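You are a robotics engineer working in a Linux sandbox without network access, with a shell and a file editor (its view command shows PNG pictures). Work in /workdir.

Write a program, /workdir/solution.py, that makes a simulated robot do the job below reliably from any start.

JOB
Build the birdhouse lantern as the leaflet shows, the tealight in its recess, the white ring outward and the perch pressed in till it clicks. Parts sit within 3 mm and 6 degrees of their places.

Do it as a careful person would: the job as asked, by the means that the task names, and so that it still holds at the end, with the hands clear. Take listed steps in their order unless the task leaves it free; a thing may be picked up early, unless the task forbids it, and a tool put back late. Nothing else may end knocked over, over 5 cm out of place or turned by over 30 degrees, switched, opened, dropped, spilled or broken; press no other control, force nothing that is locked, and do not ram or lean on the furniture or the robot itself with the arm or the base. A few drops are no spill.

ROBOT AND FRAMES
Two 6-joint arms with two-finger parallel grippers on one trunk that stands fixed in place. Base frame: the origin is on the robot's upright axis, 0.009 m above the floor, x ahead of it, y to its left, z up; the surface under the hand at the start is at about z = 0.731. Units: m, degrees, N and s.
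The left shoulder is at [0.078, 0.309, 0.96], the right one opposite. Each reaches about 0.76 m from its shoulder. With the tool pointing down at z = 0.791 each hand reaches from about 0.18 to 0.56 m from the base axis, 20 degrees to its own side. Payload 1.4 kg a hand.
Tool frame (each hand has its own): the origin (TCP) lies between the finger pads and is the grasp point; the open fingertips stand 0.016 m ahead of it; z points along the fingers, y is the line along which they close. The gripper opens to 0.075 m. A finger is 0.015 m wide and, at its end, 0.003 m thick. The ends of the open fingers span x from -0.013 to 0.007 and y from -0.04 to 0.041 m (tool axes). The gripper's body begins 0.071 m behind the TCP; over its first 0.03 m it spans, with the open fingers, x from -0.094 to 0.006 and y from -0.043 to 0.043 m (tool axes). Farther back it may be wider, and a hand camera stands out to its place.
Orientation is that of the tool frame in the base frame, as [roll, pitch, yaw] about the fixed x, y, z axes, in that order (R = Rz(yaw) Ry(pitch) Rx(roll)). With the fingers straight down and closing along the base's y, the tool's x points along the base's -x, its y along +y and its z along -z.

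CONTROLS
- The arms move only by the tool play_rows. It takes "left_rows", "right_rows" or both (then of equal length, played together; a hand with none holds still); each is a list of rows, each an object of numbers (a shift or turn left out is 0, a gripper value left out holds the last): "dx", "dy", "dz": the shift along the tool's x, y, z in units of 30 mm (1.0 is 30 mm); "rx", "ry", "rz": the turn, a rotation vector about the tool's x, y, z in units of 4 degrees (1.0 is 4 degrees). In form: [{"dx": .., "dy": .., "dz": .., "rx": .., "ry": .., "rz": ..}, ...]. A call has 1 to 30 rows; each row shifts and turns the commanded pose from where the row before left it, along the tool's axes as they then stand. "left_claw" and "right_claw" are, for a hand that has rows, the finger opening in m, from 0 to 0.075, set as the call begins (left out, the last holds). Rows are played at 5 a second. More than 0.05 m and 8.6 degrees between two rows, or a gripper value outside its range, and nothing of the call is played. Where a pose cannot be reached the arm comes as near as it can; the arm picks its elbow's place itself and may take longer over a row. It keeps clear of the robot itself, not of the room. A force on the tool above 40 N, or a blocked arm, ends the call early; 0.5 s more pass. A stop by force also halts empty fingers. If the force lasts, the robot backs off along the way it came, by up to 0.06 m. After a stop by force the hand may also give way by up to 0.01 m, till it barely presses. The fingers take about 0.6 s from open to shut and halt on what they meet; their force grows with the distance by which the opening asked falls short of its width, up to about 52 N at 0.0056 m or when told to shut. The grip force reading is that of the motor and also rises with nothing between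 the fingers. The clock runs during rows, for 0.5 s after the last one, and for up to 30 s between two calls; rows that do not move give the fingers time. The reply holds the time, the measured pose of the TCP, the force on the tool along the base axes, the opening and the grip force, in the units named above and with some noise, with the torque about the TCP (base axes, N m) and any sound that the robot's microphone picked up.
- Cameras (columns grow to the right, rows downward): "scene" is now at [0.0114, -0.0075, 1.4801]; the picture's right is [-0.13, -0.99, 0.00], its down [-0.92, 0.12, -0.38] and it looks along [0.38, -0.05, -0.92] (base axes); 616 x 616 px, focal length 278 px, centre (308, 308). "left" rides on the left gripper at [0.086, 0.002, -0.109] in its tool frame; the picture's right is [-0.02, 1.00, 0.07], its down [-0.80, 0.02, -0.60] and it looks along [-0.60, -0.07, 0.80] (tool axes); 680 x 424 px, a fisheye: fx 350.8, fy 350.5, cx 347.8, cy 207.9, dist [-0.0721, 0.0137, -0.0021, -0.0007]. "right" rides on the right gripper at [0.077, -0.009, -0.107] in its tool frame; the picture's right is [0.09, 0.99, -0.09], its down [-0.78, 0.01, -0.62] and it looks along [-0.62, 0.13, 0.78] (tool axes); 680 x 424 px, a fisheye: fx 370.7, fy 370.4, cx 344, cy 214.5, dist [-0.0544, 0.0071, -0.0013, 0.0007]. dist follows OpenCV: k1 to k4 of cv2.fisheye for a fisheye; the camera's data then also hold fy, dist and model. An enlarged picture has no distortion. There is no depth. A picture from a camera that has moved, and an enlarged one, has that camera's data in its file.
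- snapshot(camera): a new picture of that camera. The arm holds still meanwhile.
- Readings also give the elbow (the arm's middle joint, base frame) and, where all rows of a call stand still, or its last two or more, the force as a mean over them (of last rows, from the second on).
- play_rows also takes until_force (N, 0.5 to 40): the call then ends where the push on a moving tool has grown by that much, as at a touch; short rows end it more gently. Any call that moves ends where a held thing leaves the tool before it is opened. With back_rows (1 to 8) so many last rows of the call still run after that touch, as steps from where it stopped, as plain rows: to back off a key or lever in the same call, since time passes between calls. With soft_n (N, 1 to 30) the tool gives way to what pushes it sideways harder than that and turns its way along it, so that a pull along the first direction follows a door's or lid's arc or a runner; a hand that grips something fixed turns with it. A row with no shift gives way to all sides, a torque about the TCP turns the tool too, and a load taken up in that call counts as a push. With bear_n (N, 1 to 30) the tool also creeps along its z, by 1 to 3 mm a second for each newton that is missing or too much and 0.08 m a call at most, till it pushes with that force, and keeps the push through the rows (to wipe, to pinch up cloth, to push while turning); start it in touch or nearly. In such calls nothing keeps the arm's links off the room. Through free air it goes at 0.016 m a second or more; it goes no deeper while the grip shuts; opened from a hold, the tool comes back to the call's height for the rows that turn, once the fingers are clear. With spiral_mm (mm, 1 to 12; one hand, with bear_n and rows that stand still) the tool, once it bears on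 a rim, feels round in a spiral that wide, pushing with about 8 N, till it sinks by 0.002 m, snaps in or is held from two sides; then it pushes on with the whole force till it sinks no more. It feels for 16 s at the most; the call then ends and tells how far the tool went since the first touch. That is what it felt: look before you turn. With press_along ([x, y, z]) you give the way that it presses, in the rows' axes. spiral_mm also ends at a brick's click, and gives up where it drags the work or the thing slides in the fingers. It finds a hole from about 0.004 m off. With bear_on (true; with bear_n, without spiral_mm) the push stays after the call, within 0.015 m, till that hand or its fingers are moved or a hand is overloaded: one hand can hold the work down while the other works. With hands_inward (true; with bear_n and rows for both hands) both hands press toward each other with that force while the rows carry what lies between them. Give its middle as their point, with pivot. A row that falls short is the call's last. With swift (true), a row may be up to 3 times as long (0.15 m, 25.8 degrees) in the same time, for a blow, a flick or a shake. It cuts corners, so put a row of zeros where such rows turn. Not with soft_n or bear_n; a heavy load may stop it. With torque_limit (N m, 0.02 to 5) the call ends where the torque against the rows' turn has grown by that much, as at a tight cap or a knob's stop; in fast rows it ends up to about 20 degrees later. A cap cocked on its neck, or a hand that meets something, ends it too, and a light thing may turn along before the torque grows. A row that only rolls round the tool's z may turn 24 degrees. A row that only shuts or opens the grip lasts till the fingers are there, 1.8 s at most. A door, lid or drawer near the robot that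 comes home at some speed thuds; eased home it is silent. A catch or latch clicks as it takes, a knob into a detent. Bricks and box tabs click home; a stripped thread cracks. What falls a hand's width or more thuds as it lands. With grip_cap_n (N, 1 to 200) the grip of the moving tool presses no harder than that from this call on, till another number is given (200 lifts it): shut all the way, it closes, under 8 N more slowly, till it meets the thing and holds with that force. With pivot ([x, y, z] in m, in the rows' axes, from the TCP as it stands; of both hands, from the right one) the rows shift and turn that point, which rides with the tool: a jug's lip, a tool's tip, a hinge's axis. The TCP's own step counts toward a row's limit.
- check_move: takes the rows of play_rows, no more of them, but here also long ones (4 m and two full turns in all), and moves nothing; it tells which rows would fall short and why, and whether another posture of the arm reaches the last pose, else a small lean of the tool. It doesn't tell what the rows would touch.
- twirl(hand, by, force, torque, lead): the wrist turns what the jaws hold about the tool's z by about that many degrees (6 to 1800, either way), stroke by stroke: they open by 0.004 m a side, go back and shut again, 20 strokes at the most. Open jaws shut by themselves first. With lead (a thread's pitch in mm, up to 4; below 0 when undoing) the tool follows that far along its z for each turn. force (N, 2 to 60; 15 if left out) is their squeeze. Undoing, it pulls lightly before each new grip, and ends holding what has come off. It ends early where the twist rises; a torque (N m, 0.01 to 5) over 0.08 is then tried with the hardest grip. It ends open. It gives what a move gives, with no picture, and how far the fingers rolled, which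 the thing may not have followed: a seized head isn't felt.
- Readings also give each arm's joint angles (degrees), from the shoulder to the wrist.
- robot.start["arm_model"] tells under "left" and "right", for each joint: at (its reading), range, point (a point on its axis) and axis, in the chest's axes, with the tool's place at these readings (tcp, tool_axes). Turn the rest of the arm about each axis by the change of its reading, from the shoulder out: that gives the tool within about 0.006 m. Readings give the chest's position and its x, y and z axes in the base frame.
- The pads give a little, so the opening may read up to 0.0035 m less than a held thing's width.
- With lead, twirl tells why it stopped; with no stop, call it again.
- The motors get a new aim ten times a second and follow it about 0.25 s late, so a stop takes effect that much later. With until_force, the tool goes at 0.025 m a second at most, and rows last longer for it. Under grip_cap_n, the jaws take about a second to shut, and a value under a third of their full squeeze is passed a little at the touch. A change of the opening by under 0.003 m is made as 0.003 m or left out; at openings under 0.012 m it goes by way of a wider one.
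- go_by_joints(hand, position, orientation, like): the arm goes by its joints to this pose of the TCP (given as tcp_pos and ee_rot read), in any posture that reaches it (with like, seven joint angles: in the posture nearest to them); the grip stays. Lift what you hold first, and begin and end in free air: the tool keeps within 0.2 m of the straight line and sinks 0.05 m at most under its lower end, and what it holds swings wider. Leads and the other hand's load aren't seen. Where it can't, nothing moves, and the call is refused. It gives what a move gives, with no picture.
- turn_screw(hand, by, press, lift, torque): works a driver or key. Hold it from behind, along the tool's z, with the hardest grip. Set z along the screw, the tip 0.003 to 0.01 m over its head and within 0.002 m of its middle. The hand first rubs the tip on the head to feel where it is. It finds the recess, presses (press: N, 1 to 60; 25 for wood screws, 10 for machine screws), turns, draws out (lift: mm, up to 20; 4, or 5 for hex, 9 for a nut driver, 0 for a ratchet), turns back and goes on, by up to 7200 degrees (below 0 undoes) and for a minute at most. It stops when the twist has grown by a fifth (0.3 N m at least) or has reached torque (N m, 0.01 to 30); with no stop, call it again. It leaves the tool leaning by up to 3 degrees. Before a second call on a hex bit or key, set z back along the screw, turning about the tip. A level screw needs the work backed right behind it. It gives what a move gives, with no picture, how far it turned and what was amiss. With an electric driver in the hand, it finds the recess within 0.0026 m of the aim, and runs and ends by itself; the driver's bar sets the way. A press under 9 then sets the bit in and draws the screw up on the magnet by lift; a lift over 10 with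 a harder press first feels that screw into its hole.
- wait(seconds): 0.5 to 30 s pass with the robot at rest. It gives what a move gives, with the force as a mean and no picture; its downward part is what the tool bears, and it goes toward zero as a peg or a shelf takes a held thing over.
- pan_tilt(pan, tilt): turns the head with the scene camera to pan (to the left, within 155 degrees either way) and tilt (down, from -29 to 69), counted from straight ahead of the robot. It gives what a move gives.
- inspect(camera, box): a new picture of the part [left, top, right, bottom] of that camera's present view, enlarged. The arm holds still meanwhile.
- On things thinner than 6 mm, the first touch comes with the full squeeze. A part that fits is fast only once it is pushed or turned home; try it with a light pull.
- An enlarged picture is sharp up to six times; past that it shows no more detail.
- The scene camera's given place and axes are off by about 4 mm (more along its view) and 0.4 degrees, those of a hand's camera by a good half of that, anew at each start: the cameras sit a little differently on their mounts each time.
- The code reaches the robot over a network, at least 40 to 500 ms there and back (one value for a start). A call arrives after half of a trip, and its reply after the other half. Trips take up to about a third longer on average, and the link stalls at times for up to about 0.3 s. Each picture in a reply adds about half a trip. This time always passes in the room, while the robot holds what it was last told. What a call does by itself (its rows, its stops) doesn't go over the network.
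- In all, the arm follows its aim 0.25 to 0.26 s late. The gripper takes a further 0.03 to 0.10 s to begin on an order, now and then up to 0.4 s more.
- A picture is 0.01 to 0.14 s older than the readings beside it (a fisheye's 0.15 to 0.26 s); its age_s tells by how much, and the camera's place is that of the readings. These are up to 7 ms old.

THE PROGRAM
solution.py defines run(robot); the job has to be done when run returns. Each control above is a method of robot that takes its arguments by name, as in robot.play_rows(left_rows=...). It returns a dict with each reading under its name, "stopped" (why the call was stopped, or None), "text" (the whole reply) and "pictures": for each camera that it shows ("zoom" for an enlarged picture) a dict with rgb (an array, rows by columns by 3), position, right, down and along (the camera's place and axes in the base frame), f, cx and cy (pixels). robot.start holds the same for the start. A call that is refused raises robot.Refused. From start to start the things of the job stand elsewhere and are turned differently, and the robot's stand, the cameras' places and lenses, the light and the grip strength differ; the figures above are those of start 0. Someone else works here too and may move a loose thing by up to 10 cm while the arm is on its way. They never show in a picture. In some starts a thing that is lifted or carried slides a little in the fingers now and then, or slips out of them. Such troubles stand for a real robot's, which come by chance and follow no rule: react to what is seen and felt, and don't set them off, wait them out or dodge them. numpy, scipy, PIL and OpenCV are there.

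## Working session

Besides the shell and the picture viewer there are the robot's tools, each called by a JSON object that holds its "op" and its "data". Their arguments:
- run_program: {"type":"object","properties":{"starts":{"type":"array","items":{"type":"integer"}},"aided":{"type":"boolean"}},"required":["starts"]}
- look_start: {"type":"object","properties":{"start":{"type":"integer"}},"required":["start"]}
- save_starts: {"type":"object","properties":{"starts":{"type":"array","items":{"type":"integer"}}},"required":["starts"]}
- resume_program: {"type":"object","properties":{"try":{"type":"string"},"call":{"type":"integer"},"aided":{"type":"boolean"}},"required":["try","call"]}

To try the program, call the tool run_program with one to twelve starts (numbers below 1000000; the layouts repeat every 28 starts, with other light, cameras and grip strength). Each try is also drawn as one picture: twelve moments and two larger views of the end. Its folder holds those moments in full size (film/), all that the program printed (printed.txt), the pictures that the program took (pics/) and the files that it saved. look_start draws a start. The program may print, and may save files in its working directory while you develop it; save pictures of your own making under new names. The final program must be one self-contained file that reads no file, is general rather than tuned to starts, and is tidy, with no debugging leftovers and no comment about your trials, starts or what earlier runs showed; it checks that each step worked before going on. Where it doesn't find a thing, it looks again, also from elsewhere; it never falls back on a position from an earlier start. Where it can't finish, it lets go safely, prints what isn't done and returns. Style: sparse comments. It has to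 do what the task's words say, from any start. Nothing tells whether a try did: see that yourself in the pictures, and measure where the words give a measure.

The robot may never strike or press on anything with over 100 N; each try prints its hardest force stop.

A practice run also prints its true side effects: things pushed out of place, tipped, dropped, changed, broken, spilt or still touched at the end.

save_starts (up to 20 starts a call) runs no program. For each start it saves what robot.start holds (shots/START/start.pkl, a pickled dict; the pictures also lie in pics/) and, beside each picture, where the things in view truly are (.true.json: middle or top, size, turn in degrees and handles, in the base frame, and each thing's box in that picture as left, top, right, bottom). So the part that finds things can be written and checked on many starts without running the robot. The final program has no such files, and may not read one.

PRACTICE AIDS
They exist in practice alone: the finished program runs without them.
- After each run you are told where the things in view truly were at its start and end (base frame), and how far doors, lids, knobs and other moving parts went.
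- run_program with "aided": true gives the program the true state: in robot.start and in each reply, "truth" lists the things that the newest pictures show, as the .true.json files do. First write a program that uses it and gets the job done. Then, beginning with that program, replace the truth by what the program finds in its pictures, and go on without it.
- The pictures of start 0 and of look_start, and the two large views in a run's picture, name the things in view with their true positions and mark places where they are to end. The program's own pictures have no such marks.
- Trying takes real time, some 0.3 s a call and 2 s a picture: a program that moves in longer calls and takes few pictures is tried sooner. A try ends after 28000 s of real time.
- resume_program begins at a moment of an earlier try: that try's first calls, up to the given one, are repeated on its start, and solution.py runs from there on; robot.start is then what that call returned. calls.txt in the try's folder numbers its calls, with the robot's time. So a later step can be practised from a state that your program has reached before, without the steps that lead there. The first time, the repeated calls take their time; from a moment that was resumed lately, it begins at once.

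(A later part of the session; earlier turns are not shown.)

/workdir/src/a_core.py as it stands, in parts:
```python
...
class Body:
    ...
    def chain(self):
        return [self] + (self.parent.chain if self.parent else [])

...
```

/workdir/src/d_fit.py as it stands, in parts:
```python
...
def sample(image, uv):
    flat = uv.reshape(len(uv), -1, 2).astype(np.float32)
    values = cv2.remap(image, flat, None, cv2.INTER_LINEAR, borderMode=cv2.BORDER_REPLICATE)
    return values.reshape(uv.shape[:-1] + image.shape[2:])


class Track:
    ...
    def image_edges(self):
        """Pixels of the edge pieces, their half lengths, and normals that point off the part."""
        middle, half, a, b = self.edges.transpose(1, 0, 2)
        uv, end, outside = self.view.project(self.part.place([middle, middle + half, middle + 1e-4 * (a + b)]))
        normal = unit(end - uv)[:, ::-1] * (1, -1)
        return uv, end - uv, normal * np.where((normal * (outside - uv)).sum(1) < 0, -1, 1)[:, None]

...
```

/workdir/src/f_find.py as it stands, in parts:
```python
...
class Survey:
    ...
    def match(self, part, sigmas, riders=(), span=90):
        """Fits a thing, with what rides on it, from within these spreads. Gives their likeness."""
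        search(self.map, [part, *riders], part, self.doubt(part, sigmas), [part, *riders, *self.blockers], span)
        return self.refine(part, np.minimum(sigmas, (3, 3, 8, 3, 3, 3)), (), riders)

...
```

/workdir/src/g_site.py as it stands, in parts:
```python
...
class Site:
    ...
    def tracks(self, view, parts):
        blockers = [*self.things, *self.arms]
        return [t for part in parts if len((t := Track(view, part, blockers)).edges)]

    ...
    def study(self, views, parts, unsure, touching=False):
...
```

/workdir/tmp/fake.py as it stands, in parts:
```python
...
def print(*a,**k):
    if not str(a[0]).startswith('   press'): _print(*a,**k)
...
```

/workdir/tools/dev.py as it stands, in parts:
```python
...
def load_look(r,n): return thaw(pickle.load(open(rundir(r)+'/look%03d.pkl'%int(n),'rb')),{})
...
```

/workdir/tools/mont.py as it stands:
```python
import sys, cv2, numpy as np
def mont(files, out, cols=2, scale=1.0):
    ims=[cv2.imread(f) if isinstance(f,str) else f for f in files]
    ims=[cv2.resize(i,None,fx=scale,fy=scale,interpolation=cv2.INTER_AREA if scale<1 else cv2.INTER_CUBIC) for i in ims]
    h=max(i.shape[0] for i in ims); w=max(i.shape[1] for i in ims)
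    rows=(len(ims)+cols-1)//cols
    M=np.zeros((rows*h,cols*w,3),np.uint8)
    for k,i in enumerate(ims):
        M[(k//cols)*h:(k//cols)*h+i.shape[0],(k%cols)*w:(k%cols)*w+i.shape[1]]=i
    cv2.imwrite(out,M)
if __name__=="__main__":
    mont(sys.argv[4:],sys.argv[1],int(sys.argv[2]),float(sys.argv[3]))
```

```bash
cd /workdir && cat exp/hook.py && cat tools/look.py && cat tools/sum.sh
```

```text
# ================================================================ dev hooks
import pickle, time, traceback, copyreg
np.set_printoptions(precision=4, suppress=True, linewidth=200)
def mm(g): return '[%.1f %.1f %.1f | %.1f %.1f %.1f]'%(*(g[:3]*1000),*(g[3:6]/DEG))
def freeze(o,memo):
    if isinstance(o,(Body,Errors,Site,Job,Planner,Clutter,Survey)):
        if id(o) in memo: return memo[id(o)][0]
        d={'__c':type(o).__name__}; memo[id(o)]=(d,o)
        for k,v in o.__dict__.items():
            if k in('robot','colours','shape','mishaps','traces','map') or k=='tiles' or k=='first_survey' and not memo.get('full'): continue
            d[k]=cv2.imencode('.jpg',v,[1,96,cv2.IMWRITE_JPEG_SAMPLING_FACTOR,cv2.IMWRITE_JPEG_SAMPLING_FACTOR_444] if o.dist is None and (o.f[0]>340 or o.size[0]!=616) else [1,10])[1] if k=='rgb' else freeze(v,memo)
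        return d
    if isinstance(o,(list,tuple)): return type(o)(freeze(v,memo) for v in o)
    if isinstance(o,dict): return {'__d':freeze(list(o.items()),memo)}
    return o
def thaw(d,memo,robot=None):
    if isinstance(d,dict) and '__c' in d:
        if id(d) in memo: return memo[id(d)]
        o=memo[id(d)]=object.__new__(globals()[d['__c']])
        for k,v in d.items():
            if k!='__c': setattr(o,k,thaw(v,memo,robot))
        if isinstance(o,View): View.__init__(o,cv2.imdecode(o.rgb,1),o.seat,o.f,o.centre,o.dist,o.parent)
        if isinstance(o,Part): o.__dict__={**Part(o.kind,o.seat).__dict__,**o.__dict__}
        if isinstance(o,(Arm,Site)): o.robot=robot
        if isinstance(o,Planner): o.__dict__.setdefault('goals',[]); o.snags=collections.Counter()
        if isinstance(o,Clutter): o.parent=None
        if isinstance(o,Site): o.__dict__.setdefault('clutter',[])
        if isinstance(o,Job): o.mishaps=(Trouble,); o.__dict__.setdefault('order',list(ORDER)); o.drags=collections.Counter(o.drags if isinstance(o.drags,dict) else {}); o.hunts=collections.Counter()
        return o
    if isinstance(d,(list,tuple)): return type(d)(thaw(v,memo,robot) for v in d)
    if isinstance(d,dict): return dict(thaw(d['__d'],memo,robot))
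    return d
LOG={'n':0,'calls':0,'t0':time.time(),'job':None}
def wrap_method(cls,name,before=None,after=None):
    old=getattr(cls,name)
    def new(self,*a,**k):
        c=before(self,*a,**k) if before else None
        r=old(self,*a,**k)
        if after: after(self,r,c,*a,**k)
        return r
    setattr(cls,name,new)
def short(p): return p.kind[:3]+('R' if 'rack' in p.kind else '')+('*' if isinstance(p.parent,Arm) else '')
def hooks():
    import builtins; f=open('log.txt','w'); globals()['print']=lambda *a,**k: builtins.print(*a,**{**k,'file':f,'flush':True})
    def sb(s,*a,**k):
        LOG['n']+=1; pickle.dump(freeze((LOG['job'],a),{}),open('look%03d.pkl'%LOG['n'],'wb')); return [x.T for x in s.arms],{p:p.seat for p in s.parts}
    def sa(s,r,c,views,parts,unsure,*a):
        print(' L%d c%d'%(LOG['n'],LOG['calls']),''.join(v.chain[-1].hand[0] if v.parent else 's' for v in views),' '.join('%s%.0f'%(short(p),q*100) for p,q in r.items()),
              *[x.hand[0]+mm(gap(T,x.T)) for x,T in zip(s.arms,c[0]) if norm(gap(T,x.T)[:3])>.0015],*[short(p)+mm(gap(c[1][p],p.seat)) for p in parts if p in c[1] and (p in unsure or norm(gap(c[1][p],p.seat)[:3])>.0012)])
    wrap_method(Site,'study',sb,sa)
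    wrap_method(Site,'register',None,lambda s,r,c,v,*a:r or print('  view dropped',v.chain[-1].hand if v.parent else 'scene'))
    def pa(s,p,c,*a):
        G=p.grasps.T[p.holds]; pit=lambda T:round(np.degrees(np.arctan2(-T[2,0],-T[2,2])))
        print('PLAN c%d t%.0f cpu%.0f'%(LOG['calls'],time.time()-LOG['t0'],time.process_time()),p.part.kind,'%.1f'%p.cost,p.arm.hand,(p.grasps.contacts[p.holds]*1000).round().tolist(),'pitch',pit(p.part.T@G[0]),pit(p.seat.T@G[-1]),'skew','%d/%d'%tuple(np.round(p.skew/DEG)),'slide',p.slide,(p.seat.seat[:2,3]*1000).round(),'' if p.seat.parent else 'RELAY')
    for name in ('step','review','press'): wrap_method(Job,name,lambda s,*a:pickle.dump(freeze((s,a),{'full':1}),open('job%03d.pkl'%LOG['calls'],'wb')))
    wrap_method(Job,'fetch',lambda s,p:pa(s,p,0))
    wrap_method(Job,'drag',lambda s,arm,root,T,shift,f:(print('DRAG c%d'%LOG['calls'],root.kind,arm.hand,(shift*1000).round()[:2],'%dN'%f),root.T)[1],lambda s,r,c,arm,root,*a:print('dragged',mm(gap(c,root.T))))
    def ha(s,m,c,part,scene): print('HUNT c%d'%LOG['calls'],part.kind,*LOG.pop('sight',[]),*((m.parent and m.parent.kind,(m.middle*1000).round(),'lean %.0f'%(lean_of(m.T)/DEG),'askew'*m.askew) if m else ['NONE']),'%.0fs'%(time.process_time()-c))
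    wrap_method(Job,'hunt',lambda *a:time.process_time(),ha)
    def sightings(s,part,old=Survey.sightings):
        LOG.setdefault('sight',[]).append('/')
        for b in old(s,part): LOG['sight'].append('%.0f'%(100*max([q for q,_ in b],default=0))); yield b
    Survey.sightings=sightings
    wrap_method(Job,'centre_roof',None,lambda s,*a:print('ROOF off %.1f'%((s.site.all_of('roof')[0].origin-s.floor.origin)@s.floor.T[:3,1]*1000)))
    wrap_method(Job,'lay_aside',lambda s,a:print('ASIDE c%d'%LOG['calls'],a.load.kind))
    xy=lambda g:'(%.0f %.0f %.0f)'%(*g[:2]*1000,g[5]/DEG)
    wrap_method(Job,'shove',lambda s,p:(print('SHOVE c%d'%LOG['calls'],p.seat.kind,p.part.kind[:3],p.arm.hand[0],'%.1f'%p.cost,xy(gap(s.site.first_places[p.part.chain[-1]].T,p.seat.T))),p.part.chain[-1])[1],lambda s,_,r,p:print('shoved',xy(gap(s.site.first_places[r].T,r.T))))
    def wa(s,r,c,arm,seat,*a,**k):
        part=arm.load; way=way_out(seat); F=np.column_stack([np.cross(Z, way), Z, way]) if part.kind == "perch" else seat.T[:3, :3]
        miss=r
        print('   miss',*(((miss-way*depth_of(seat))@F)*1000).round(1).tolist(),(gap(seat.T, part.T)[3:]@F/DEG).round(1).tolist(),(arm.force@F).round().astype(int).tolist())
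    wrap_method(Job,'watch',None,wa)
    wrap_method(Arm,'grip',None,lambda s,r,c,o,*a:o==0 and print('  grip c%d %.1f mm %.1f N'%(LOG['calls'],s.opening*1000,r[s.hand+'_grasp_force'])))
    wrap_method(Job,'__init__',lambda s,*a:LOG.update(job=s))
class Spy:
    def __init__(self,robot): self.r=robot; self.start=robot.start; self.Refused=robot.Refused
    def __getattr__(self,n):
        def call(**k):
            r=getattr(self.r,n)(**k); LOG['calls']+=1
            if n=='play_rows': LOG.setdefault('trace',{})[LOG['calls']]={**{k:v for k,v in r.items() if k not in('pictures','text')},**{a.hand+'_aim':a.aim for a in LOG['job'].site.arms}}
            odd=[l for l in r['text'].split('\n') if not l.startswith(('time','left_','right_','chest','head','left joints','right joints','stops so far')) and l.strip()] if n=='play_rows' else []
            if r['stopped'] or odd: print('  !c%d'%LOG['calls'],' '.join(odd).replace('approached as far as the arm can','')[:260])
            return r
        return call
def resumed(robot,path):
    o=thaw(pickle.load(open('/workdir/runs/'+path,'rb')),{},Spy(robot)); job=o[0] if isinstance(o,tuple) else o; LOG['job']=job
    for a in job.site.arms: a.note(robot.start)
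    return job
def dump_end(job): pickle.dump(LOG.get('trace'),open('trace.pkl','wb')); pickle.dump(freeze(job,{'full':1}),open('end.pkl','wb')); print('END calls',LOG['calls'],'scale %.3f level %.4f'%(job.site.scale,job.site.level))
def oops():
    import sys; e=sys.exc_info()[1]; print('TROUBLE',e) if isinstance(e,Trouble) else print(traceback.format_exc()[-500:])
def run(robot):
    hooks(); job=Job(Spy(robot)); job.mishaps=(Trouble,); globals().update(MOST_SETBACKS=9,MOST_REPEATS=2)
    try: job.prepare(); job.build(); job.tidy()
    except Exception: oops()
    try: job.stand_down()
    except Exception: oops()
    print('UNDONE',job.undone()); dump_end(job)
"look.py run(start no. or folder) n... [raw] [big] [full] : replays looks with the present code"
import os; os.path.exists("/workdir/tmp/a.png") and os.remove("/workdir/tmp/a.png")
exec(open('/workdir/tools/dev.py').read())
ims=[]; A=sys.argv[2:]; size=800 if 'big' in A else 520
for n in [a for a in A if a.isdigit()]:
    job,(views,parts,unsure,*more)=load_look(sys.argv[1],n); s=job.site
    r=s.study(views,parts,unsure,*more) if 'raw' not in A else {}
    print(n,' '.join('%s%.0f'%(short(p),q*100) for p,q in r.items()))
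    for v in views:
        ts=s.tracks(v,parts)
        for t in ts: t.search(0.0003); t.misses()
        print('   ',v.chain[-1].hand[0] if v.parent else 's',' '.join('%s %.0f/%.0f/%.0f'%(short(t.part),t.support*100,t.paint()*100,t.extent*1000) for t in ts))
        ims.append(overlay(v,[] if 'bare' in A else parts,[*s.things,*s.arms],size=size,crop=False if 'full' in A else (unsure if 'near' in A else parts),pad=40))
mont(ims,'/workdir/tmp/a.png',min(len(ims),2 if size>600 else 3))
#!/bin/bash
# sum.sh <start|folder>... : only plans, setbacks, stops
for s in "$@"; do d=$(ls -d /workdir/runs/*_start$s /workdir/runs/$s 2>/dev/null | tail -1); echo "== $(basename $d)"
python3 - $d/log.txt <<'PY'
import sys,re
out=[];L=0;reach=0
for l in open(sys.argv[1]):
    l=l.rstrip()
    if m:=re.match(r' L(\d+)',l): L=int(m[1])
    elif m:=re.match(r'PLAN c(\d+) t\d+ cpu\d+ (...).*? ([\d.]+) (l|r)\w+ (\[\[.*\]\]) pitch (\S+) (\S+) skew (\S+) slide (\S+)',l):
        out.append('|L%d %s%s %s%s%s'%(L+1,m[2],m[3],m[4],'>'*m[5].count('], ['),(' sk'+m[8] if m[8]!='0/0' else '')+'_'*('RELAY' in l)))
    elif 'out of reach :' in l:
        j=re.search(r'joint (\d)',l); t='J'+(j[1] if j else '?')
        if out[-1]!=t: out.append(t)
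    elif l.startswith('  !'):
        l=re.sub(r'stops so far: \d+, the hardest at \d+ N','',l); t=re.sub(r'stopped in row \d+ \(\w+ hand\): the force on the tool changed by.*got','',l).strip()
        if len(t)>7: out.append(t[:90])
    elif l.startswith(('   miss','   press','  grip','  view','front')): pass
    else: out.append(('@L%d '%L if l.startswith(('Setback','TROUBLE')) else '')+l.strip()[:110])
print(' '.join(out))
PY
done
```

```bash
cd /workdir && cat tools/dev.py && cat > tmp/birdhsv.py <<'EOF'
exec(open('/workdir/tools/dev.py').read())
import glob,re
for d in sorted(glob.glob('/workdir/runs/06[2-5]_start*')):
    L=[int(m[1]) for l in open(d+'/log.txt') if (m:=re.match(r' L(\d+) .*bir\*?\d+',l))]
    out=[]
    for n in L[-8::3]:
        try: job,(views,parts,unsure,*more)=load_look(d.split('/')[-1],str(n))
        except Exception as e: continue
        s=job.site; r=s.study(views,parts,unsure,*more)
        for v in views:
            for t in s.tracks(v,parts):
                if t.part.kind=='bird' and len(t.edges)>8:
                    uv,_,nn=t.image_edges(); k=t.outline&(t.colours=='blue')
                    if k.sum()<4: continue
                    rgb=sample(v.rgb,(uv-nn*max(1.5,0.0012*t.density))[None,k])
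                    h=np.median(cv2.cvtColor(rgb.astype(np.float32)/255,cv2.COLOR_RGB2HSV)[0],0)
                    out.append('%s(%.0f %.2f %.2f)'%(v.chain[-1].hand[0] if v.parent else 's',*h))
    print(d[-8:],' '.join(out[:7]))
EOF
python3 tmp/birdhsv.py
```

```text
import os
os.environ['OPENBLAS_NUM_THREADS']='1'
import sys,glob,pickle,json,os,time
sys.path.insert(0,'/workdir/tools')
from mont import mont
for _f in sorted(glob.glob('/workdir/src/*.py')): exec(compile(open(_f).read(),_f,'exec'))
np.set_printoptions(precision=4,suppress=True,linewidth=200)
def tool_of(r,h):
    return pose(r[h+'_tcp_pos'],Rotation.from_euler('xyz',r[h+'_ee_rot'],degrees=True).as_matrix())
def loadpic(path):
    d=json.load(open(path.replace('.png','.json'))); d['rgb']=cv2.imread(path)[:,:,::-1].copy(); return d
def rectify(view,T,xr,yr,ppm=5,scale=1.0,grid=10):
    "plane z=0 of T; ranges in nominal mm"
    xs=np.arange(xr[0],xr[1],1/ppm); ys=np.arange(yr[1],yr[0],-1/ppm)
    A,B=np.meshgrid(xs,ys); P=np.stack([A,B,0*A],-1)*scale/1000
    uv=view.project(P@T[:3,:3].T+T[:3,3]).astype('f4')
    im=cv2.remap(view.rgb[:,:,::-1].copy(),uv,None,cv2.INTER_CUBIC); ov=im.copy()
    if grid:
        for x in range(int(np.ceil(xr[0]/grid))*grid,int(xr[1]),grid):
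            u=int((x-xr[0])*ppm); cv2.line(ov,(u,0),(u,9999),(255,0,0),1); cv2.putText(ov,str(x),(u+1,12),0,0.4,(255,0,0),1); cv2.putText(im,str(x),(u+1,12),0,0.4,(255,0,0),1)
        for y in range(int(np.ceil(yr[0]/grid))*grid,int(yr[1]),grid):
            v=int((yr[1]-y)*ppm); cv2.line(ov,(0,v),(9999,v),(255,0,0),1); cv2.putText(ov,str(y),(1,v-2),0,0.4,(255,0,0),1); cv2.putText(im,str(y),(1,v-2),0,0.4,(255,0,0),1)
    return cv2.addWeighted(im,0.7,ov,0.3,0)
def overlay(view,parts,blockers=(),zoom=2,crop=False,pad=20,size=None,col=(255,0,255)):
    im=view.rgb[:,:,::-1]; lo=np.zeros(2,int)
    if crop:
        uv=view.project(np.concatenate([p.corners for p in (parts if crop is True else crop)]))
        lo=np.clip(uv.min(0)-pad,0,view.size-8).astype(int); hi=np.maximum(np.clip(uv.max(0)+pad,0,view.size).astype(int),lo+8); im=im[lo[1]:hi[1],lo[0]:hi[0]]
    if size: zoom=size/max(im.shape[:2])
    im=cv2.resize(np.ascontiguousarray(im),None,fx=zoom,fy=zoom,interpolation=cv2.INTER_CUBIC)
    for p in parts:
        t=Track(view,p,list(parts)+list(blockers))
        if not len(t.edges): continue
        uv,half,n=t.image_edges()
        for a,h in zip(uv,half):
            q=[tuple(int(v) for v in np.round(((a+sg*0.5*h-lo+0.5)*zoom-0.5)*16)) for sg in (1,-1)]
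            cv2.line(im,q[0],q[1],col,1,cv2.LINE_AA,4)
    return im
def mm(g): return '[%5.1f %5.1f %5.1f mm %5.2f %5.2f %5.2f d]'%(*(g[:3]*1000),*(g[3:6]/DEG))

def truth_parts(s):
    T=json.load(open(f'/workdir/shots/{s%28}/pics/000_scene.true.json'))['things']
    g=lambda n:[t for t in T if t['name']==n]
    f=g('birdhouse floor')[0]; sc=(f['size'][0]/0.150+f['size'][1]/0.134)/2; z0=f['foot_top_z'][0]
    P={}
    def add(key,shape,c,z,yaw,off=(0,0,0)): P[key]=Part(shape,upright([c[0],c[1],z0+z*sc],yaw*DEG)@pose(np.array(off)*sc),sc)
    add('floor','floor',f['centre'],0,f['yaw'])
    ps=g('corner post'); c=np.array([p['centre'] for p in ps]); d=(c[2]+c[3]-c[0]-c[1])
    add('post rack','post rack',c.mean(0),0,np.arctan2(d[1],d[0])/DEG,(0.05,0,0))
    for i,p in enumerate(ps): add(f'post {i}','post',p['centre'],0.016,p['yaw']+180)
    ws=g('low wall')+g('gable wall')+g('entrance wall')
    add('wall rack','wall rack',np.mean([w['centre'] for w in ws],0),0,ws[-1]['yaw'],(0,0.0015,0))
    for k,w in zip(('low wall 0','low wall 1','gable wall','entrance wall'),ws): add(k,w['name'],w['centre'],0.005,w['yaw'],(0,0.003*(w['tilt']>92),0))
    t=g('roof')[0]; add('roof','roof',t['centre'],0,t['yaw'])
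    t=g('wooden bird')[0]; add('bird','bird',t['centre'],0,t['yaw'],(0.0047,0,0))
    t=g('battery tealight')[0]; add('tealight','tealight',t['centre'],0,0)
    t=g('perch')[0]; add('perch','perch',t['centre'],0.007,t['yaw']+90,(0.0165,0,0))
    return P,sc,z0

def shapefit(make,free,items,iters=(2,1.5,1,.7,.5,.3,.3),minsup=0.4,par=None):
    "make(**par)->{kind:Shape}; items: (list of (view,part,blockers), doubts)"
    import inspect
    par={**{k:float(p.default) for k,p in inspect.signature(make).parameters.items()},**(par or {})}; free=free.split() if free else list(par); n=len(free); p0=dict(par)
    homes=[{b:b.seat for b in D} for _,D in items]
    for sp in iters:
        base=make(**par); dE={k:[] for k in base}
        for k in free:
            for eps in (0.01,-0.01,0.002):
                alt=make(**{**par,k:par[k]+eps})
                if all(alt[j].edges.shape==base[j].edges.shape and abs(alt[j].edges[:,0]-base[j].edges[:,0]).max()<3e-4 for j in base): break
            else: print('bad',k); alt=base
            for j in base: dE[j].append((alt[j].edges[:,0]-base[j].edges[:,0])/eps)
        key={j:{e.tobytes():i for i,e in enumerate(base[j].edges)} for j in base}
        H=np.eye(n)/2.**2; g=H@np.array([p0[k]-par[k] for k in free]); sups=[]
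        for (L,D),hm in zip(items,homes):
            for v,p,b in L: p.shape=base.get(p.kind,p.shape)
            ts=[t for v,p,b in L if len((t:=Track(v,p,[p,*b])).edges)]
            if not ts: sups.append(0); continue
            fit(ts,D,(sp,),hm); sups.append(np.mean([t.support for t in ts]))
            if sups[-1]<minsup: continue
            J=[];A=[]
            for t in ts:
                J.append(np.hstack([t.rates(b) for b in D])); a=np.zeros((len(t.edges),n))
                if t.part.kind in base:
                    idx=[key[t.part.kind][e.tobytes()] for e in t.edges]; f=lambda P:(t.view.project(t.part.place(P))*t.normal).sum(1)
                    for k in range(n): a[:,k]=(f(t.edges[:,0]+dE[t.part.kind][k][idx]*0.01)-f(t.edges[:,0]))/0.01
                A.append(a)
            J=np.vstack(J);A=np.vstack(A); miss,w=np.hstack([t.misses() for t in ts])
            Hb=np.linalg.inv(block_diag(*D.values()))+J.T@(J*w[:,None]); C=A.T@(J*w[:,None])
            H+=A.T@(A*w[:,None])-C@np.linalg.solve(Hb,C.T); g+=A.T@(w*miss)
        x=np.linalg.solve(H,g)
        for k,name in enumerate(free): par[name]+=np.clip(x[k],-2,2)
    sd=np.sqrt(np.diag(np.linalg.inv(H)))
    print(' '.join('%s=%.2f(%.2f)'%(k,par[k],sd[i]) for i,k in enumerate(free)),np.round(sups,2))
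    return par,sups
exec(open('/workdir/exp/hook.py').read())
def rundir(r): return sorted(glob.glob('/workdir/runs/'+(r if 'start' in r else '*_start'+r)))[-1]
def load_look(r,n): return thaw(pickle.load(open(rundir(r)+'/look%03d.pkl'%int(n),'rb')),{})
def load_survey(f,level=None):
    f=rundir(f.replace('runs/','')); s=int(f.split('start')[1]); P,sc,z0=truth_parts(s)
    if os.path.exists(f+'/data.pkl'):
        d=pickle.load(open(f+'/data.pkl','rb')); ps=[d['scene']]+d['tiles']
    else: ps=[loadpic(p) for p in sorted(glob.glob(f+'/pics/*.png'))[3:10]]
    w,*tiles=[View.of(p) for p in ps]; L=[]
    S=Survey([w,*tiles],level or z0,[Part('plate',np.eye(4))]); S.wide=w
    return S,L,P,sc,s
def look_items(run,ns,kinds,joint=False,least=0.15):
    "items for shapefit from saved looks"
    items=[]
    for n in ns:
        job,(views,parts,unsure,*more)=load_look(run,n); s=job.site; s.study(views,parts,unsure,*more); B=[*s.things,*s.arms]
        if joint:
            for v in views: v.ride(None)
            items.append(([(v,p,B) for v in views for p in parts],{**{v:v.doubt([3,3,3,1,1,1]) for v in views},**{p:leeway(p) for p in parts}})); continue
        for v in views:
            for t in s.tracks(v,[p for p in parts if p.kind in kinds]):
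                if t.extent>least:
                    w=View(v.rgb,v.T,v.f,v.centre,v.dist); items.append(([(w,t.part,B)],{w:w.doubt([3,3,3,.4,.4,.4],t.part.T)}))
    return items
start202 r(219 0.27 0.16) s(222 0.40 0.33) l(218 0.27 0.29) r(222 0.25 0.22) s(220 0.34 0.27)
start206 l(221 0.60 0.40) r(222 0.57 0.46) s(225 0.54 0.47) l(222 0.57 0.38) r(232 0.29 0.21) s(227 0.53 0.45)
start207 r(222 0.24 0.48) s(220 0.54 0.41) l(219 0.48 0.44) r(228 0.32 0.20) s(219 0.57 0.45)
start211 
start213 
start214 l(216 0.34 0.37) r(218 0.36 0.32) s(221 0.28 0.35) l(218 0.44 0.40) r(218 0.47 0.42)
start217 s(222 0.53 0.66) l(221 0.44 0.51) r(225 0.38 0.49) s(221 0.58 0.73) s(220 0.57 0.71)
start211 
start213 r(226 0.52 0.52) s(256 0.17 0.51) l(226 0.47 0.39) r(223 0.56 0.58) s(276 0.21 0.40)
start230 
start239 
start242 l(43 0.29 0.90) s(218 0.45 0.50) r(221 0.29 0.40) r(220 0.31 0.42)
start245 l(230 0.39 0.49) r(231 0.36 0.47) s(229 0.44 0.75) l(231 0.38 0.42) r(230 0.30 0.50) s(226 0.50 0.84)
start248 l(219 0.53 0.42) r(223 0.25 0.35) s(220 0.52 0.80) l(235 0.32 0.16) r(221 0.40 0.59) s(219 0.56 0.90)
start242 l(218 0.57 0.56) r(217 0.48 0.68) s(231 0.31 0.49) l(228 0.30 0.27) r(227 0.24 0.33)
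start258 
start267 r(230 0.44 0.42) l(233 0.38 0.45) r(230 0.42 0.41) l(232 0.42 0.53) r(232 0.40 0.63)
start270 s(280 0.19 0.39) l(229 0.28 0.29) r(221 0.25 0.28) s(293 0.22 0.37) l(235 0.21 0.28) r(224 0.24 0.31) l(236 0.22 0.34)
start273 l(230 0.32 0.51) r(230 0.31 0.34) s(225 0.42 0.73) l(231 0.32 0.46) r(228 0.30 0.35) s(224 0.48 0.81)
start276 r(214 0.43 0.25) l(218 0.19 0.31) r(212 0.48 0.20) l(215 0.29 0.39) r(212 0.46 0.30)
start295 s(227 0.38 0.29) l(223 0.32 0.29) r(220 0.35 0.34) s(223 0.38 0.29) l(220 0.26 0.34) r(221 0.41 0.35) s(226 0.37 0.25)
start298 r(212 0.26 0.24) l(216 0.32 0.30) r(217 0.32 0.27) l(217 0.43 0.36) r(216 0.45 0.40)
```

```bash
cd /workdir; ls tmp/*.py tools | tr '\n' ' '
```

```text
tmp/b66.py tmp/back.py tmp/birdhsv.py tmp/c.py tmp/c1.py tmp/cal.py tmp/col.py tmp/col2.py tmp/col3.py tmp/d1.py tmp/d18.py tmp/d2.py tmp/d26.py tmp/d3.py tmp/d4.py tmp/dp.py tmp/e1.py tmp/e2.py tmp/e3.py tmp/e4.py tmp/e5.py tmp/e6.py tmp/edge.py tmp/eh.py tmp/eh2.py tmp/err.py tmp/fake.py tmp/feas.py tmp/fg.py tmp/finger.py tmp/fl.py tmp/fric.py tmp/g1.py tmp/gapat.py tmp/gs.py tmp/h2.py tmp/h3.py tmp/hunt.py tmp/land.py tmp/maps.py tmp/mc.py tmp/mem.py tmp/mem2.py tmp/pl.py tmp/plan.py tmp/pp.py tmp/pv.py tmp/q.py tmp/r74.py tmp/reach.py tmp/reach2.py tmp/ringv.py tmp/roofoff.py tmp/roofoff2.py tmp/s1.py tmp/s15.py tmp/s2.py tmp/s35.py tmp/see.py tmp/seed.py tmp/sf2.py tmp/shapefit.py tmp/skew.py tmp/spots.py tmp/surv.py tmp/t.py tmp/t26.py tmp/tug.py tmp/v1.py tmp/when.py tmp/why.py tmp/x.py  tools: brief.sh build.sh dev.py ed.py ends.py fake.sh log.sh look.py maps.py mont.py near.py part.sh pecks.py pecks2.py roofs.py sum.sh tr.py 
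```

```bash
cd /workdir && cat src/g_site.py
```

```text
# ---------------------------------------------------------------- keeping track of the bench

SEEN, GONE, SLOT_PLAY = 0.42, 0.3, 5.5 * DEG


def leeway(part, factor=1.0):
    """How far a part may have strayed since it was last seen, as a covariance."""
    if part.held:
        return part.doubt([3, 0.4, 3, 0.9, 3.6, 0.9] if factor > 1 else [0.05] * 6, part.parent.T)
    if part.parent is None:
        swing = 0.08 / norm(part.shape.high - part.shape.low)
        return spread_of(part, np.array([1.5, 1.5, 2, *[0.6 + swing] * 3] if part.askew else [1, 1, 0, 0, 0, swing]) * factor)
    sigmas = {"post": (0.3, 0.3, 0.05, 0.25, 0.25, 2), "tealight": (0.5, 0.5, 0.1, 0.1, 0.1, 0),
              "bird": (0.3, 0.3, 0.2, 1, 1, 2), "perch": (0.3, 0.2, 0.2, 2, 1, 1), "roof": (0.6, 1, 0.4, 0.3, 0.5, 0.7)}
    return part.doubt(np.array(sigmas.get(part.kind, (0.8, 0.3, 0.1, 0.7, 0.1, 0.4))) * factor)


class Site:
    """The robot and what it knows of the bench."""

    def __init__(self, robot):
        self.robot, self.head = robot, View.of(robot.start["pictures"]["scene"])
        self.errors = Errors(self.head.origin)
        self.arms = tuple(Arm(hand, robot, self.errors) for hand in HANDS)
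        self.arms[0].other, self.arms[1].other = self.arms[::-1]
        self.level, self.scale = 0.74, 1.0
        self.parts, self.plate, self.leaflets, self.clutter = [], Part("plate", np.eye(4)), [], []
        self.first_survey, self.first_places = None, {}

    @property
    def things(self):
        return [*self.parts, *self.leaflets, self.plate]

    @property
    def standing(self):
        return [thing for thing in self.things if not thing.held]

    def all_of(self, kind):
        return [part for part in self.parts if part.kind == kind]

    def riders(self, body):
        return [part for part in self.parts if body in part.chain]

    @contextlib.contextmanager
    def without(self, roots):
        """Leaves these things out of account for a while."""
        parts, self.parts = self.parts, [part for part in self.parts if part.chain[-1] not in roots]
        try:
            yield
        finally:
            self.parts = parts

    def on_bench(self, points, margin=0.03):
        """Whether the points lie over the stretch of the bench that the kit was spread on."""
        corners = np.concatenate([part.corners for part in self.first_places.values()])
        return Delaunay((corners[:, None, :2] + ring(margin, sides=4)).reshape(-1, 2)).find_simplex(points[..., :2]) >= 0

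    def rescale(self, factor):
        eye = self.head.origin
        for part in (*self.parts, *self.leaflets, *self.first_places.values()):
            if part.held:
                part.put(shifted(part.T, (part.origin - part.parent.lens.origin) * (factor - 1)))
                part.scale *= factor
            else:
                part.rescale(factor, eye)
        self.level, self.scale = eye[2] + (self.level - eye[2]) * factor, self.scale * factor

    def enlarge(self, arm, box):
        """An enlarged picture from the arm's camera, or with no arm from the scene camera."""
        picture = self.robot.inspect(camera=arm.hand if arm else "scene", box=[int(v) for v in box])["pictures"]["zoom"]
        return arm.mounted(picture) if arm else View.of(picture)

    def picture(self, arm, points, focus=()):
        """An enlarged picture of the points, as far as they are near those of the focus."""
        lens = arm.lens if arm else self.head
        uv = np.clip(lens.project(points), 0, lens.size)
        if len(focus):
            inner = lens.project(focus)
            uv = np.clip(uv, inner.min(0) - 90, inner.max(0) + 90)
        half = np.clip(np.ptp(uv, axis=0).max() / 2 + (36 if arm else 7), lens.size[0] / 12, lens.size[1] / 2)
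        middle = np.clip((uv.min(0) + uv.max(0)) / 2, half, lens.size - half)
        return self.enlarge(arm, np.r_[middle - half, middle + half])

    def calibrate(self, arm):
        """Finds how the hand's camera truly sits, from its view of the fingers."""
        tracks = []
        for opening in (0.02, WIDE_OPEN):
            arm.grip(opening)
            view = self.picture(arm, apply(arm.T, grid([0], (-0.05, 0.05), (-0.01, 0.02))))
            view = View(np.uint8(np.sqrt(view.rgb * 255.0)), view.seat, view.f, view.centre, None, view.parent)
            tracks += [Track(view, part, [part]) for part in hand_parts(arm.opening, arm)[:2]]
        fit(tracks, {arm.mount: arm.mount.doubt([2, 2, 3, 0.25, 0.25, 0.25], arm.lens.T)}, (2, 2, 1.5, 1, 0.6, 0.3, 0.2))

    def tracks(self, view, parts):
        blockers = [*self.things, *self.arms]
        return [t for part in parts if len((t := Track(view, part, blockers)).edges)]

    def look(self, parts, arms, scene=True, unsure=(), touching=False):
        """Fits the parts and the arms' poses to new pictures. Gives each part's likeness, if it is in sight.

        The parts in unsure are searched for some millimetres around; the others show where the cameras are.
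        The poses of arms that are touching something hold only till they are next reckoned.
        """
        views = []
        for arm in [None] * scene + list(arms):
            tracks = self.tracks(arm.lens if arm else self.head, parts)
            if sum(t.extent for t in tracks) > (0.02 if arm else 0.07):
                points = [t.part.place(t.edges[:, 0]) for t in tracks]
                focus = [p for t, own in zip(tracks, points) if t.part in unsure for p in own]
                views.append(self.picture(arm, np.concatenate(points), focus))
        return self.study(views, parts, unsure, touching)

    def reckon(self):
        for arm in self.arms:
            arm.reckon()

    def study(self, views, parts, unsure, touching=False):
        for part in parts:
            if part.home is not None:
                part.seat = nudged(part.home, gap(part.home, part.seat) / 2)
        before = self.errors.expect(self.arms)
        play = block_diag(*(arm.backlash() * (touching and arm.squeezing) for arm in self.arms))
        doubts = {self.arms: before + play} | {part: leeway(part, 3 if part in unsure else 1) for part in parts}
        focus = pose(np.mean([part.middle for part in parts], 0))
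        doubts |= {view: view.doubt([0.2, 0.2, 2, 0.3, 0.3, 0], focus) for view in views if not view.parent}
        homes = {body: body.seat for body in (*self.arms, *parts, *views)}
        views = [view for view in views if self.register(view, parts, unsure, doubts, homes)]
        for part in unsure:
            self.seek(part, views, doubts[part])
        tracks = [t for view in views for t in self.tracks(view, parts)]
        after = fit(tracks, doubts, (1.2, 0.7, 0.4, 0.3), homes | {part: part.seat for part in unsure})[:12, :12]
        likenesses = {part: max(likeness([t]) for t in own) for part in parts
                      if (own := [t for t in tracks if t.part is part and t.extent > 0.02])}
        missed = [part for part in unsure if likenesses.get(part, 1) < SEEN]
        for part in missed:
            part.seat = homes[part]
        if not touching:
            if not missed or max(likenesses.values()) > SURE:
                self.errors.learn(self.arms, before, after)
                self.rescale(self.errors.take_scale())
            self.reckon()
        for part in parts:
            if part.kind in FACINGS and part.home is None and FACINGS[part.kind](part, views, [*self.things, *self.arms]):
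                raise Surprise(f"the {part.kind} faces another way")
        return likenesses

    def register(self, view, parts, unsure, doubts, homes):
        """Lines a picture up with the parts that stand still in it. Tells whether it can be used."""
        arm = view.chain[-1] if view.parent else None
        outside = [t.part for t in self.tracks(view, parts) if arm not in t.part.chain and (arm or not t.part.held)]
        anchors = [p for p in outside if p not in unsure] or [p for p in outside if not (p.askew or p.parent)]
        if not anchors:
            return True
        body = arm or anchors[0].chain[-1]
        doubt = body.doubt([2, 2, 0, 0, 0, 1], pose(anchors[0].middle))
        if arm:
            k = 6 * self.arms.index(arm)
            doubt = doubt + doubts[self.arms][k:k + 6, k:k + 6]
        for factor in (1, 4):
            search(view, anchors, body, doubt * factor, [*self.things, *self.arms])
            tracks = self.tracks(view, anchors)
            fit(tracks, {body: doubt * factor}, (2, 1.2, 0.7), homes)
            if likeness(tracks) > SEEN:
                return True
            body.seat = homes[body]
        return anchors[0] in unsure

    def seek(self, part, views, doubt):
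        """Searches each picture for the part and keeps the pose that suits them all best."""
        starts, trials = [(1, 0, part.seat), (12, 0.1, part.seat)], []
        if part.held:
            starts.append((2, 0.03, part.lodged))
            starts += [(12, 0.18, pose(Z * 0.008, turn(Y * swivel * DEG)) @ shifted(part.seat, -Z * 0.008))
                       for swivel in (40, -40, 80, -80)]
        elif part.parent and part.parent.kind == "wall rack":
            starts += [(2, 0.03, part.seat @ pose(R=turn(X * (side * SLOT_PLAY - part.T[2, 1])))) for side in (1, 0, -1)]
        for (factor, handicap, home), view in [(starts[0], None), *itertools.product(starts, views)]:
            if factor > 1 and best_first(trials)[0][0] > 0.66:
                break
            part.seat = home
            if view:
                search(view, [part], part, doubt * factor, [*self.things, *self.arms], 100 if factor == 1 else 70)
            tracks = [t for v in views for t in self.tracks(v, [part])]
            fit(tracks, {part: doubt * factor}, (1.5, 0.9, 0.5), {part: home})
            trials.append((likeness(tracks) - handicap, part.seat))
            if all(track.support > 0.87 for track in tracks):
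                break
        part.seat = best_first(trials)[0][1]

    def survey(self):
        """New pictures of the whole bench."""
        wide = self.head = View.of(self.robot.snapshot(camera="scene")["pictures"]["scene"])
        corners = wide.centre + grid((-0.6, -0.21, 0.18), (-0.4, -0.01)) * wide.f
        tiles = [self.enlarge(None, np.r_[corner, corner + 0.42 * wide.f]) for corner in corners]
        return Survey([wide, *tiles], self.level, [*self.leaflets, self.plate, *self.arms])

    def find_kit(self):
        """Finds the parts, with the head turned to either side if need be."""
        pan, tilt = self.robot.start["head pan, tilt"]
        for aside in (14, -14, None):
            survey = self.first_survey = self.survey()
            try:
                self.parts, self.leaflets = survey.kit()
                break
            except Trouble:
                if aside is None:
                    raise
                self.robot.pan_tilt(pan=pan + aside, tilt=tilt)
        self.clutter, self.scale = [Clutter(survey)], self.parts[0].scale
        self.first_places = {part: part.at(part.T) for part in self.parts if not part.parent and not part.lost}

    def recheck(self):
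        """Surveys the bench anew. What has gone from its place counts as lost."""
        survey, seated = self.survey(), []
        for root in [part for part in self.parts if not part.parent and not part.lost]:
            riders = [part for part in self.riders(root) if part is not root]
            if survey.follow(root, riders):
                seated += [part for part in riders if part.kind not in ("tealight", "perch")]
            elif root.kind in RESTS and survey.openness(root) > 0.5:
                root.lose()
                continue
            survey.blockers += [root, *riders]
        for part in seated:
            probe = copy.copy(part)
            if survey.openness(probe) > 0.7 and survey.match(probe, [3, 1, 1, 3, 1, 3]) < GONE:
                survey.blockers.remove(part)
                part.lose()
        return survey

    def glance(self, arm):
        """Surveys of what the arm's camera sees to either side."""
        blockers, (width, height) = [*(thing for thing in self.things if not thing.lost), *self.arms], arm.lens.size
        views = [self.enlarge(arm, (left, 0, left + 0.9 * height, 0.9 * height)) for left in (0, width - 0.9 * height)]
        return [Survey([view], self.level, blockers) for view in views]
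```

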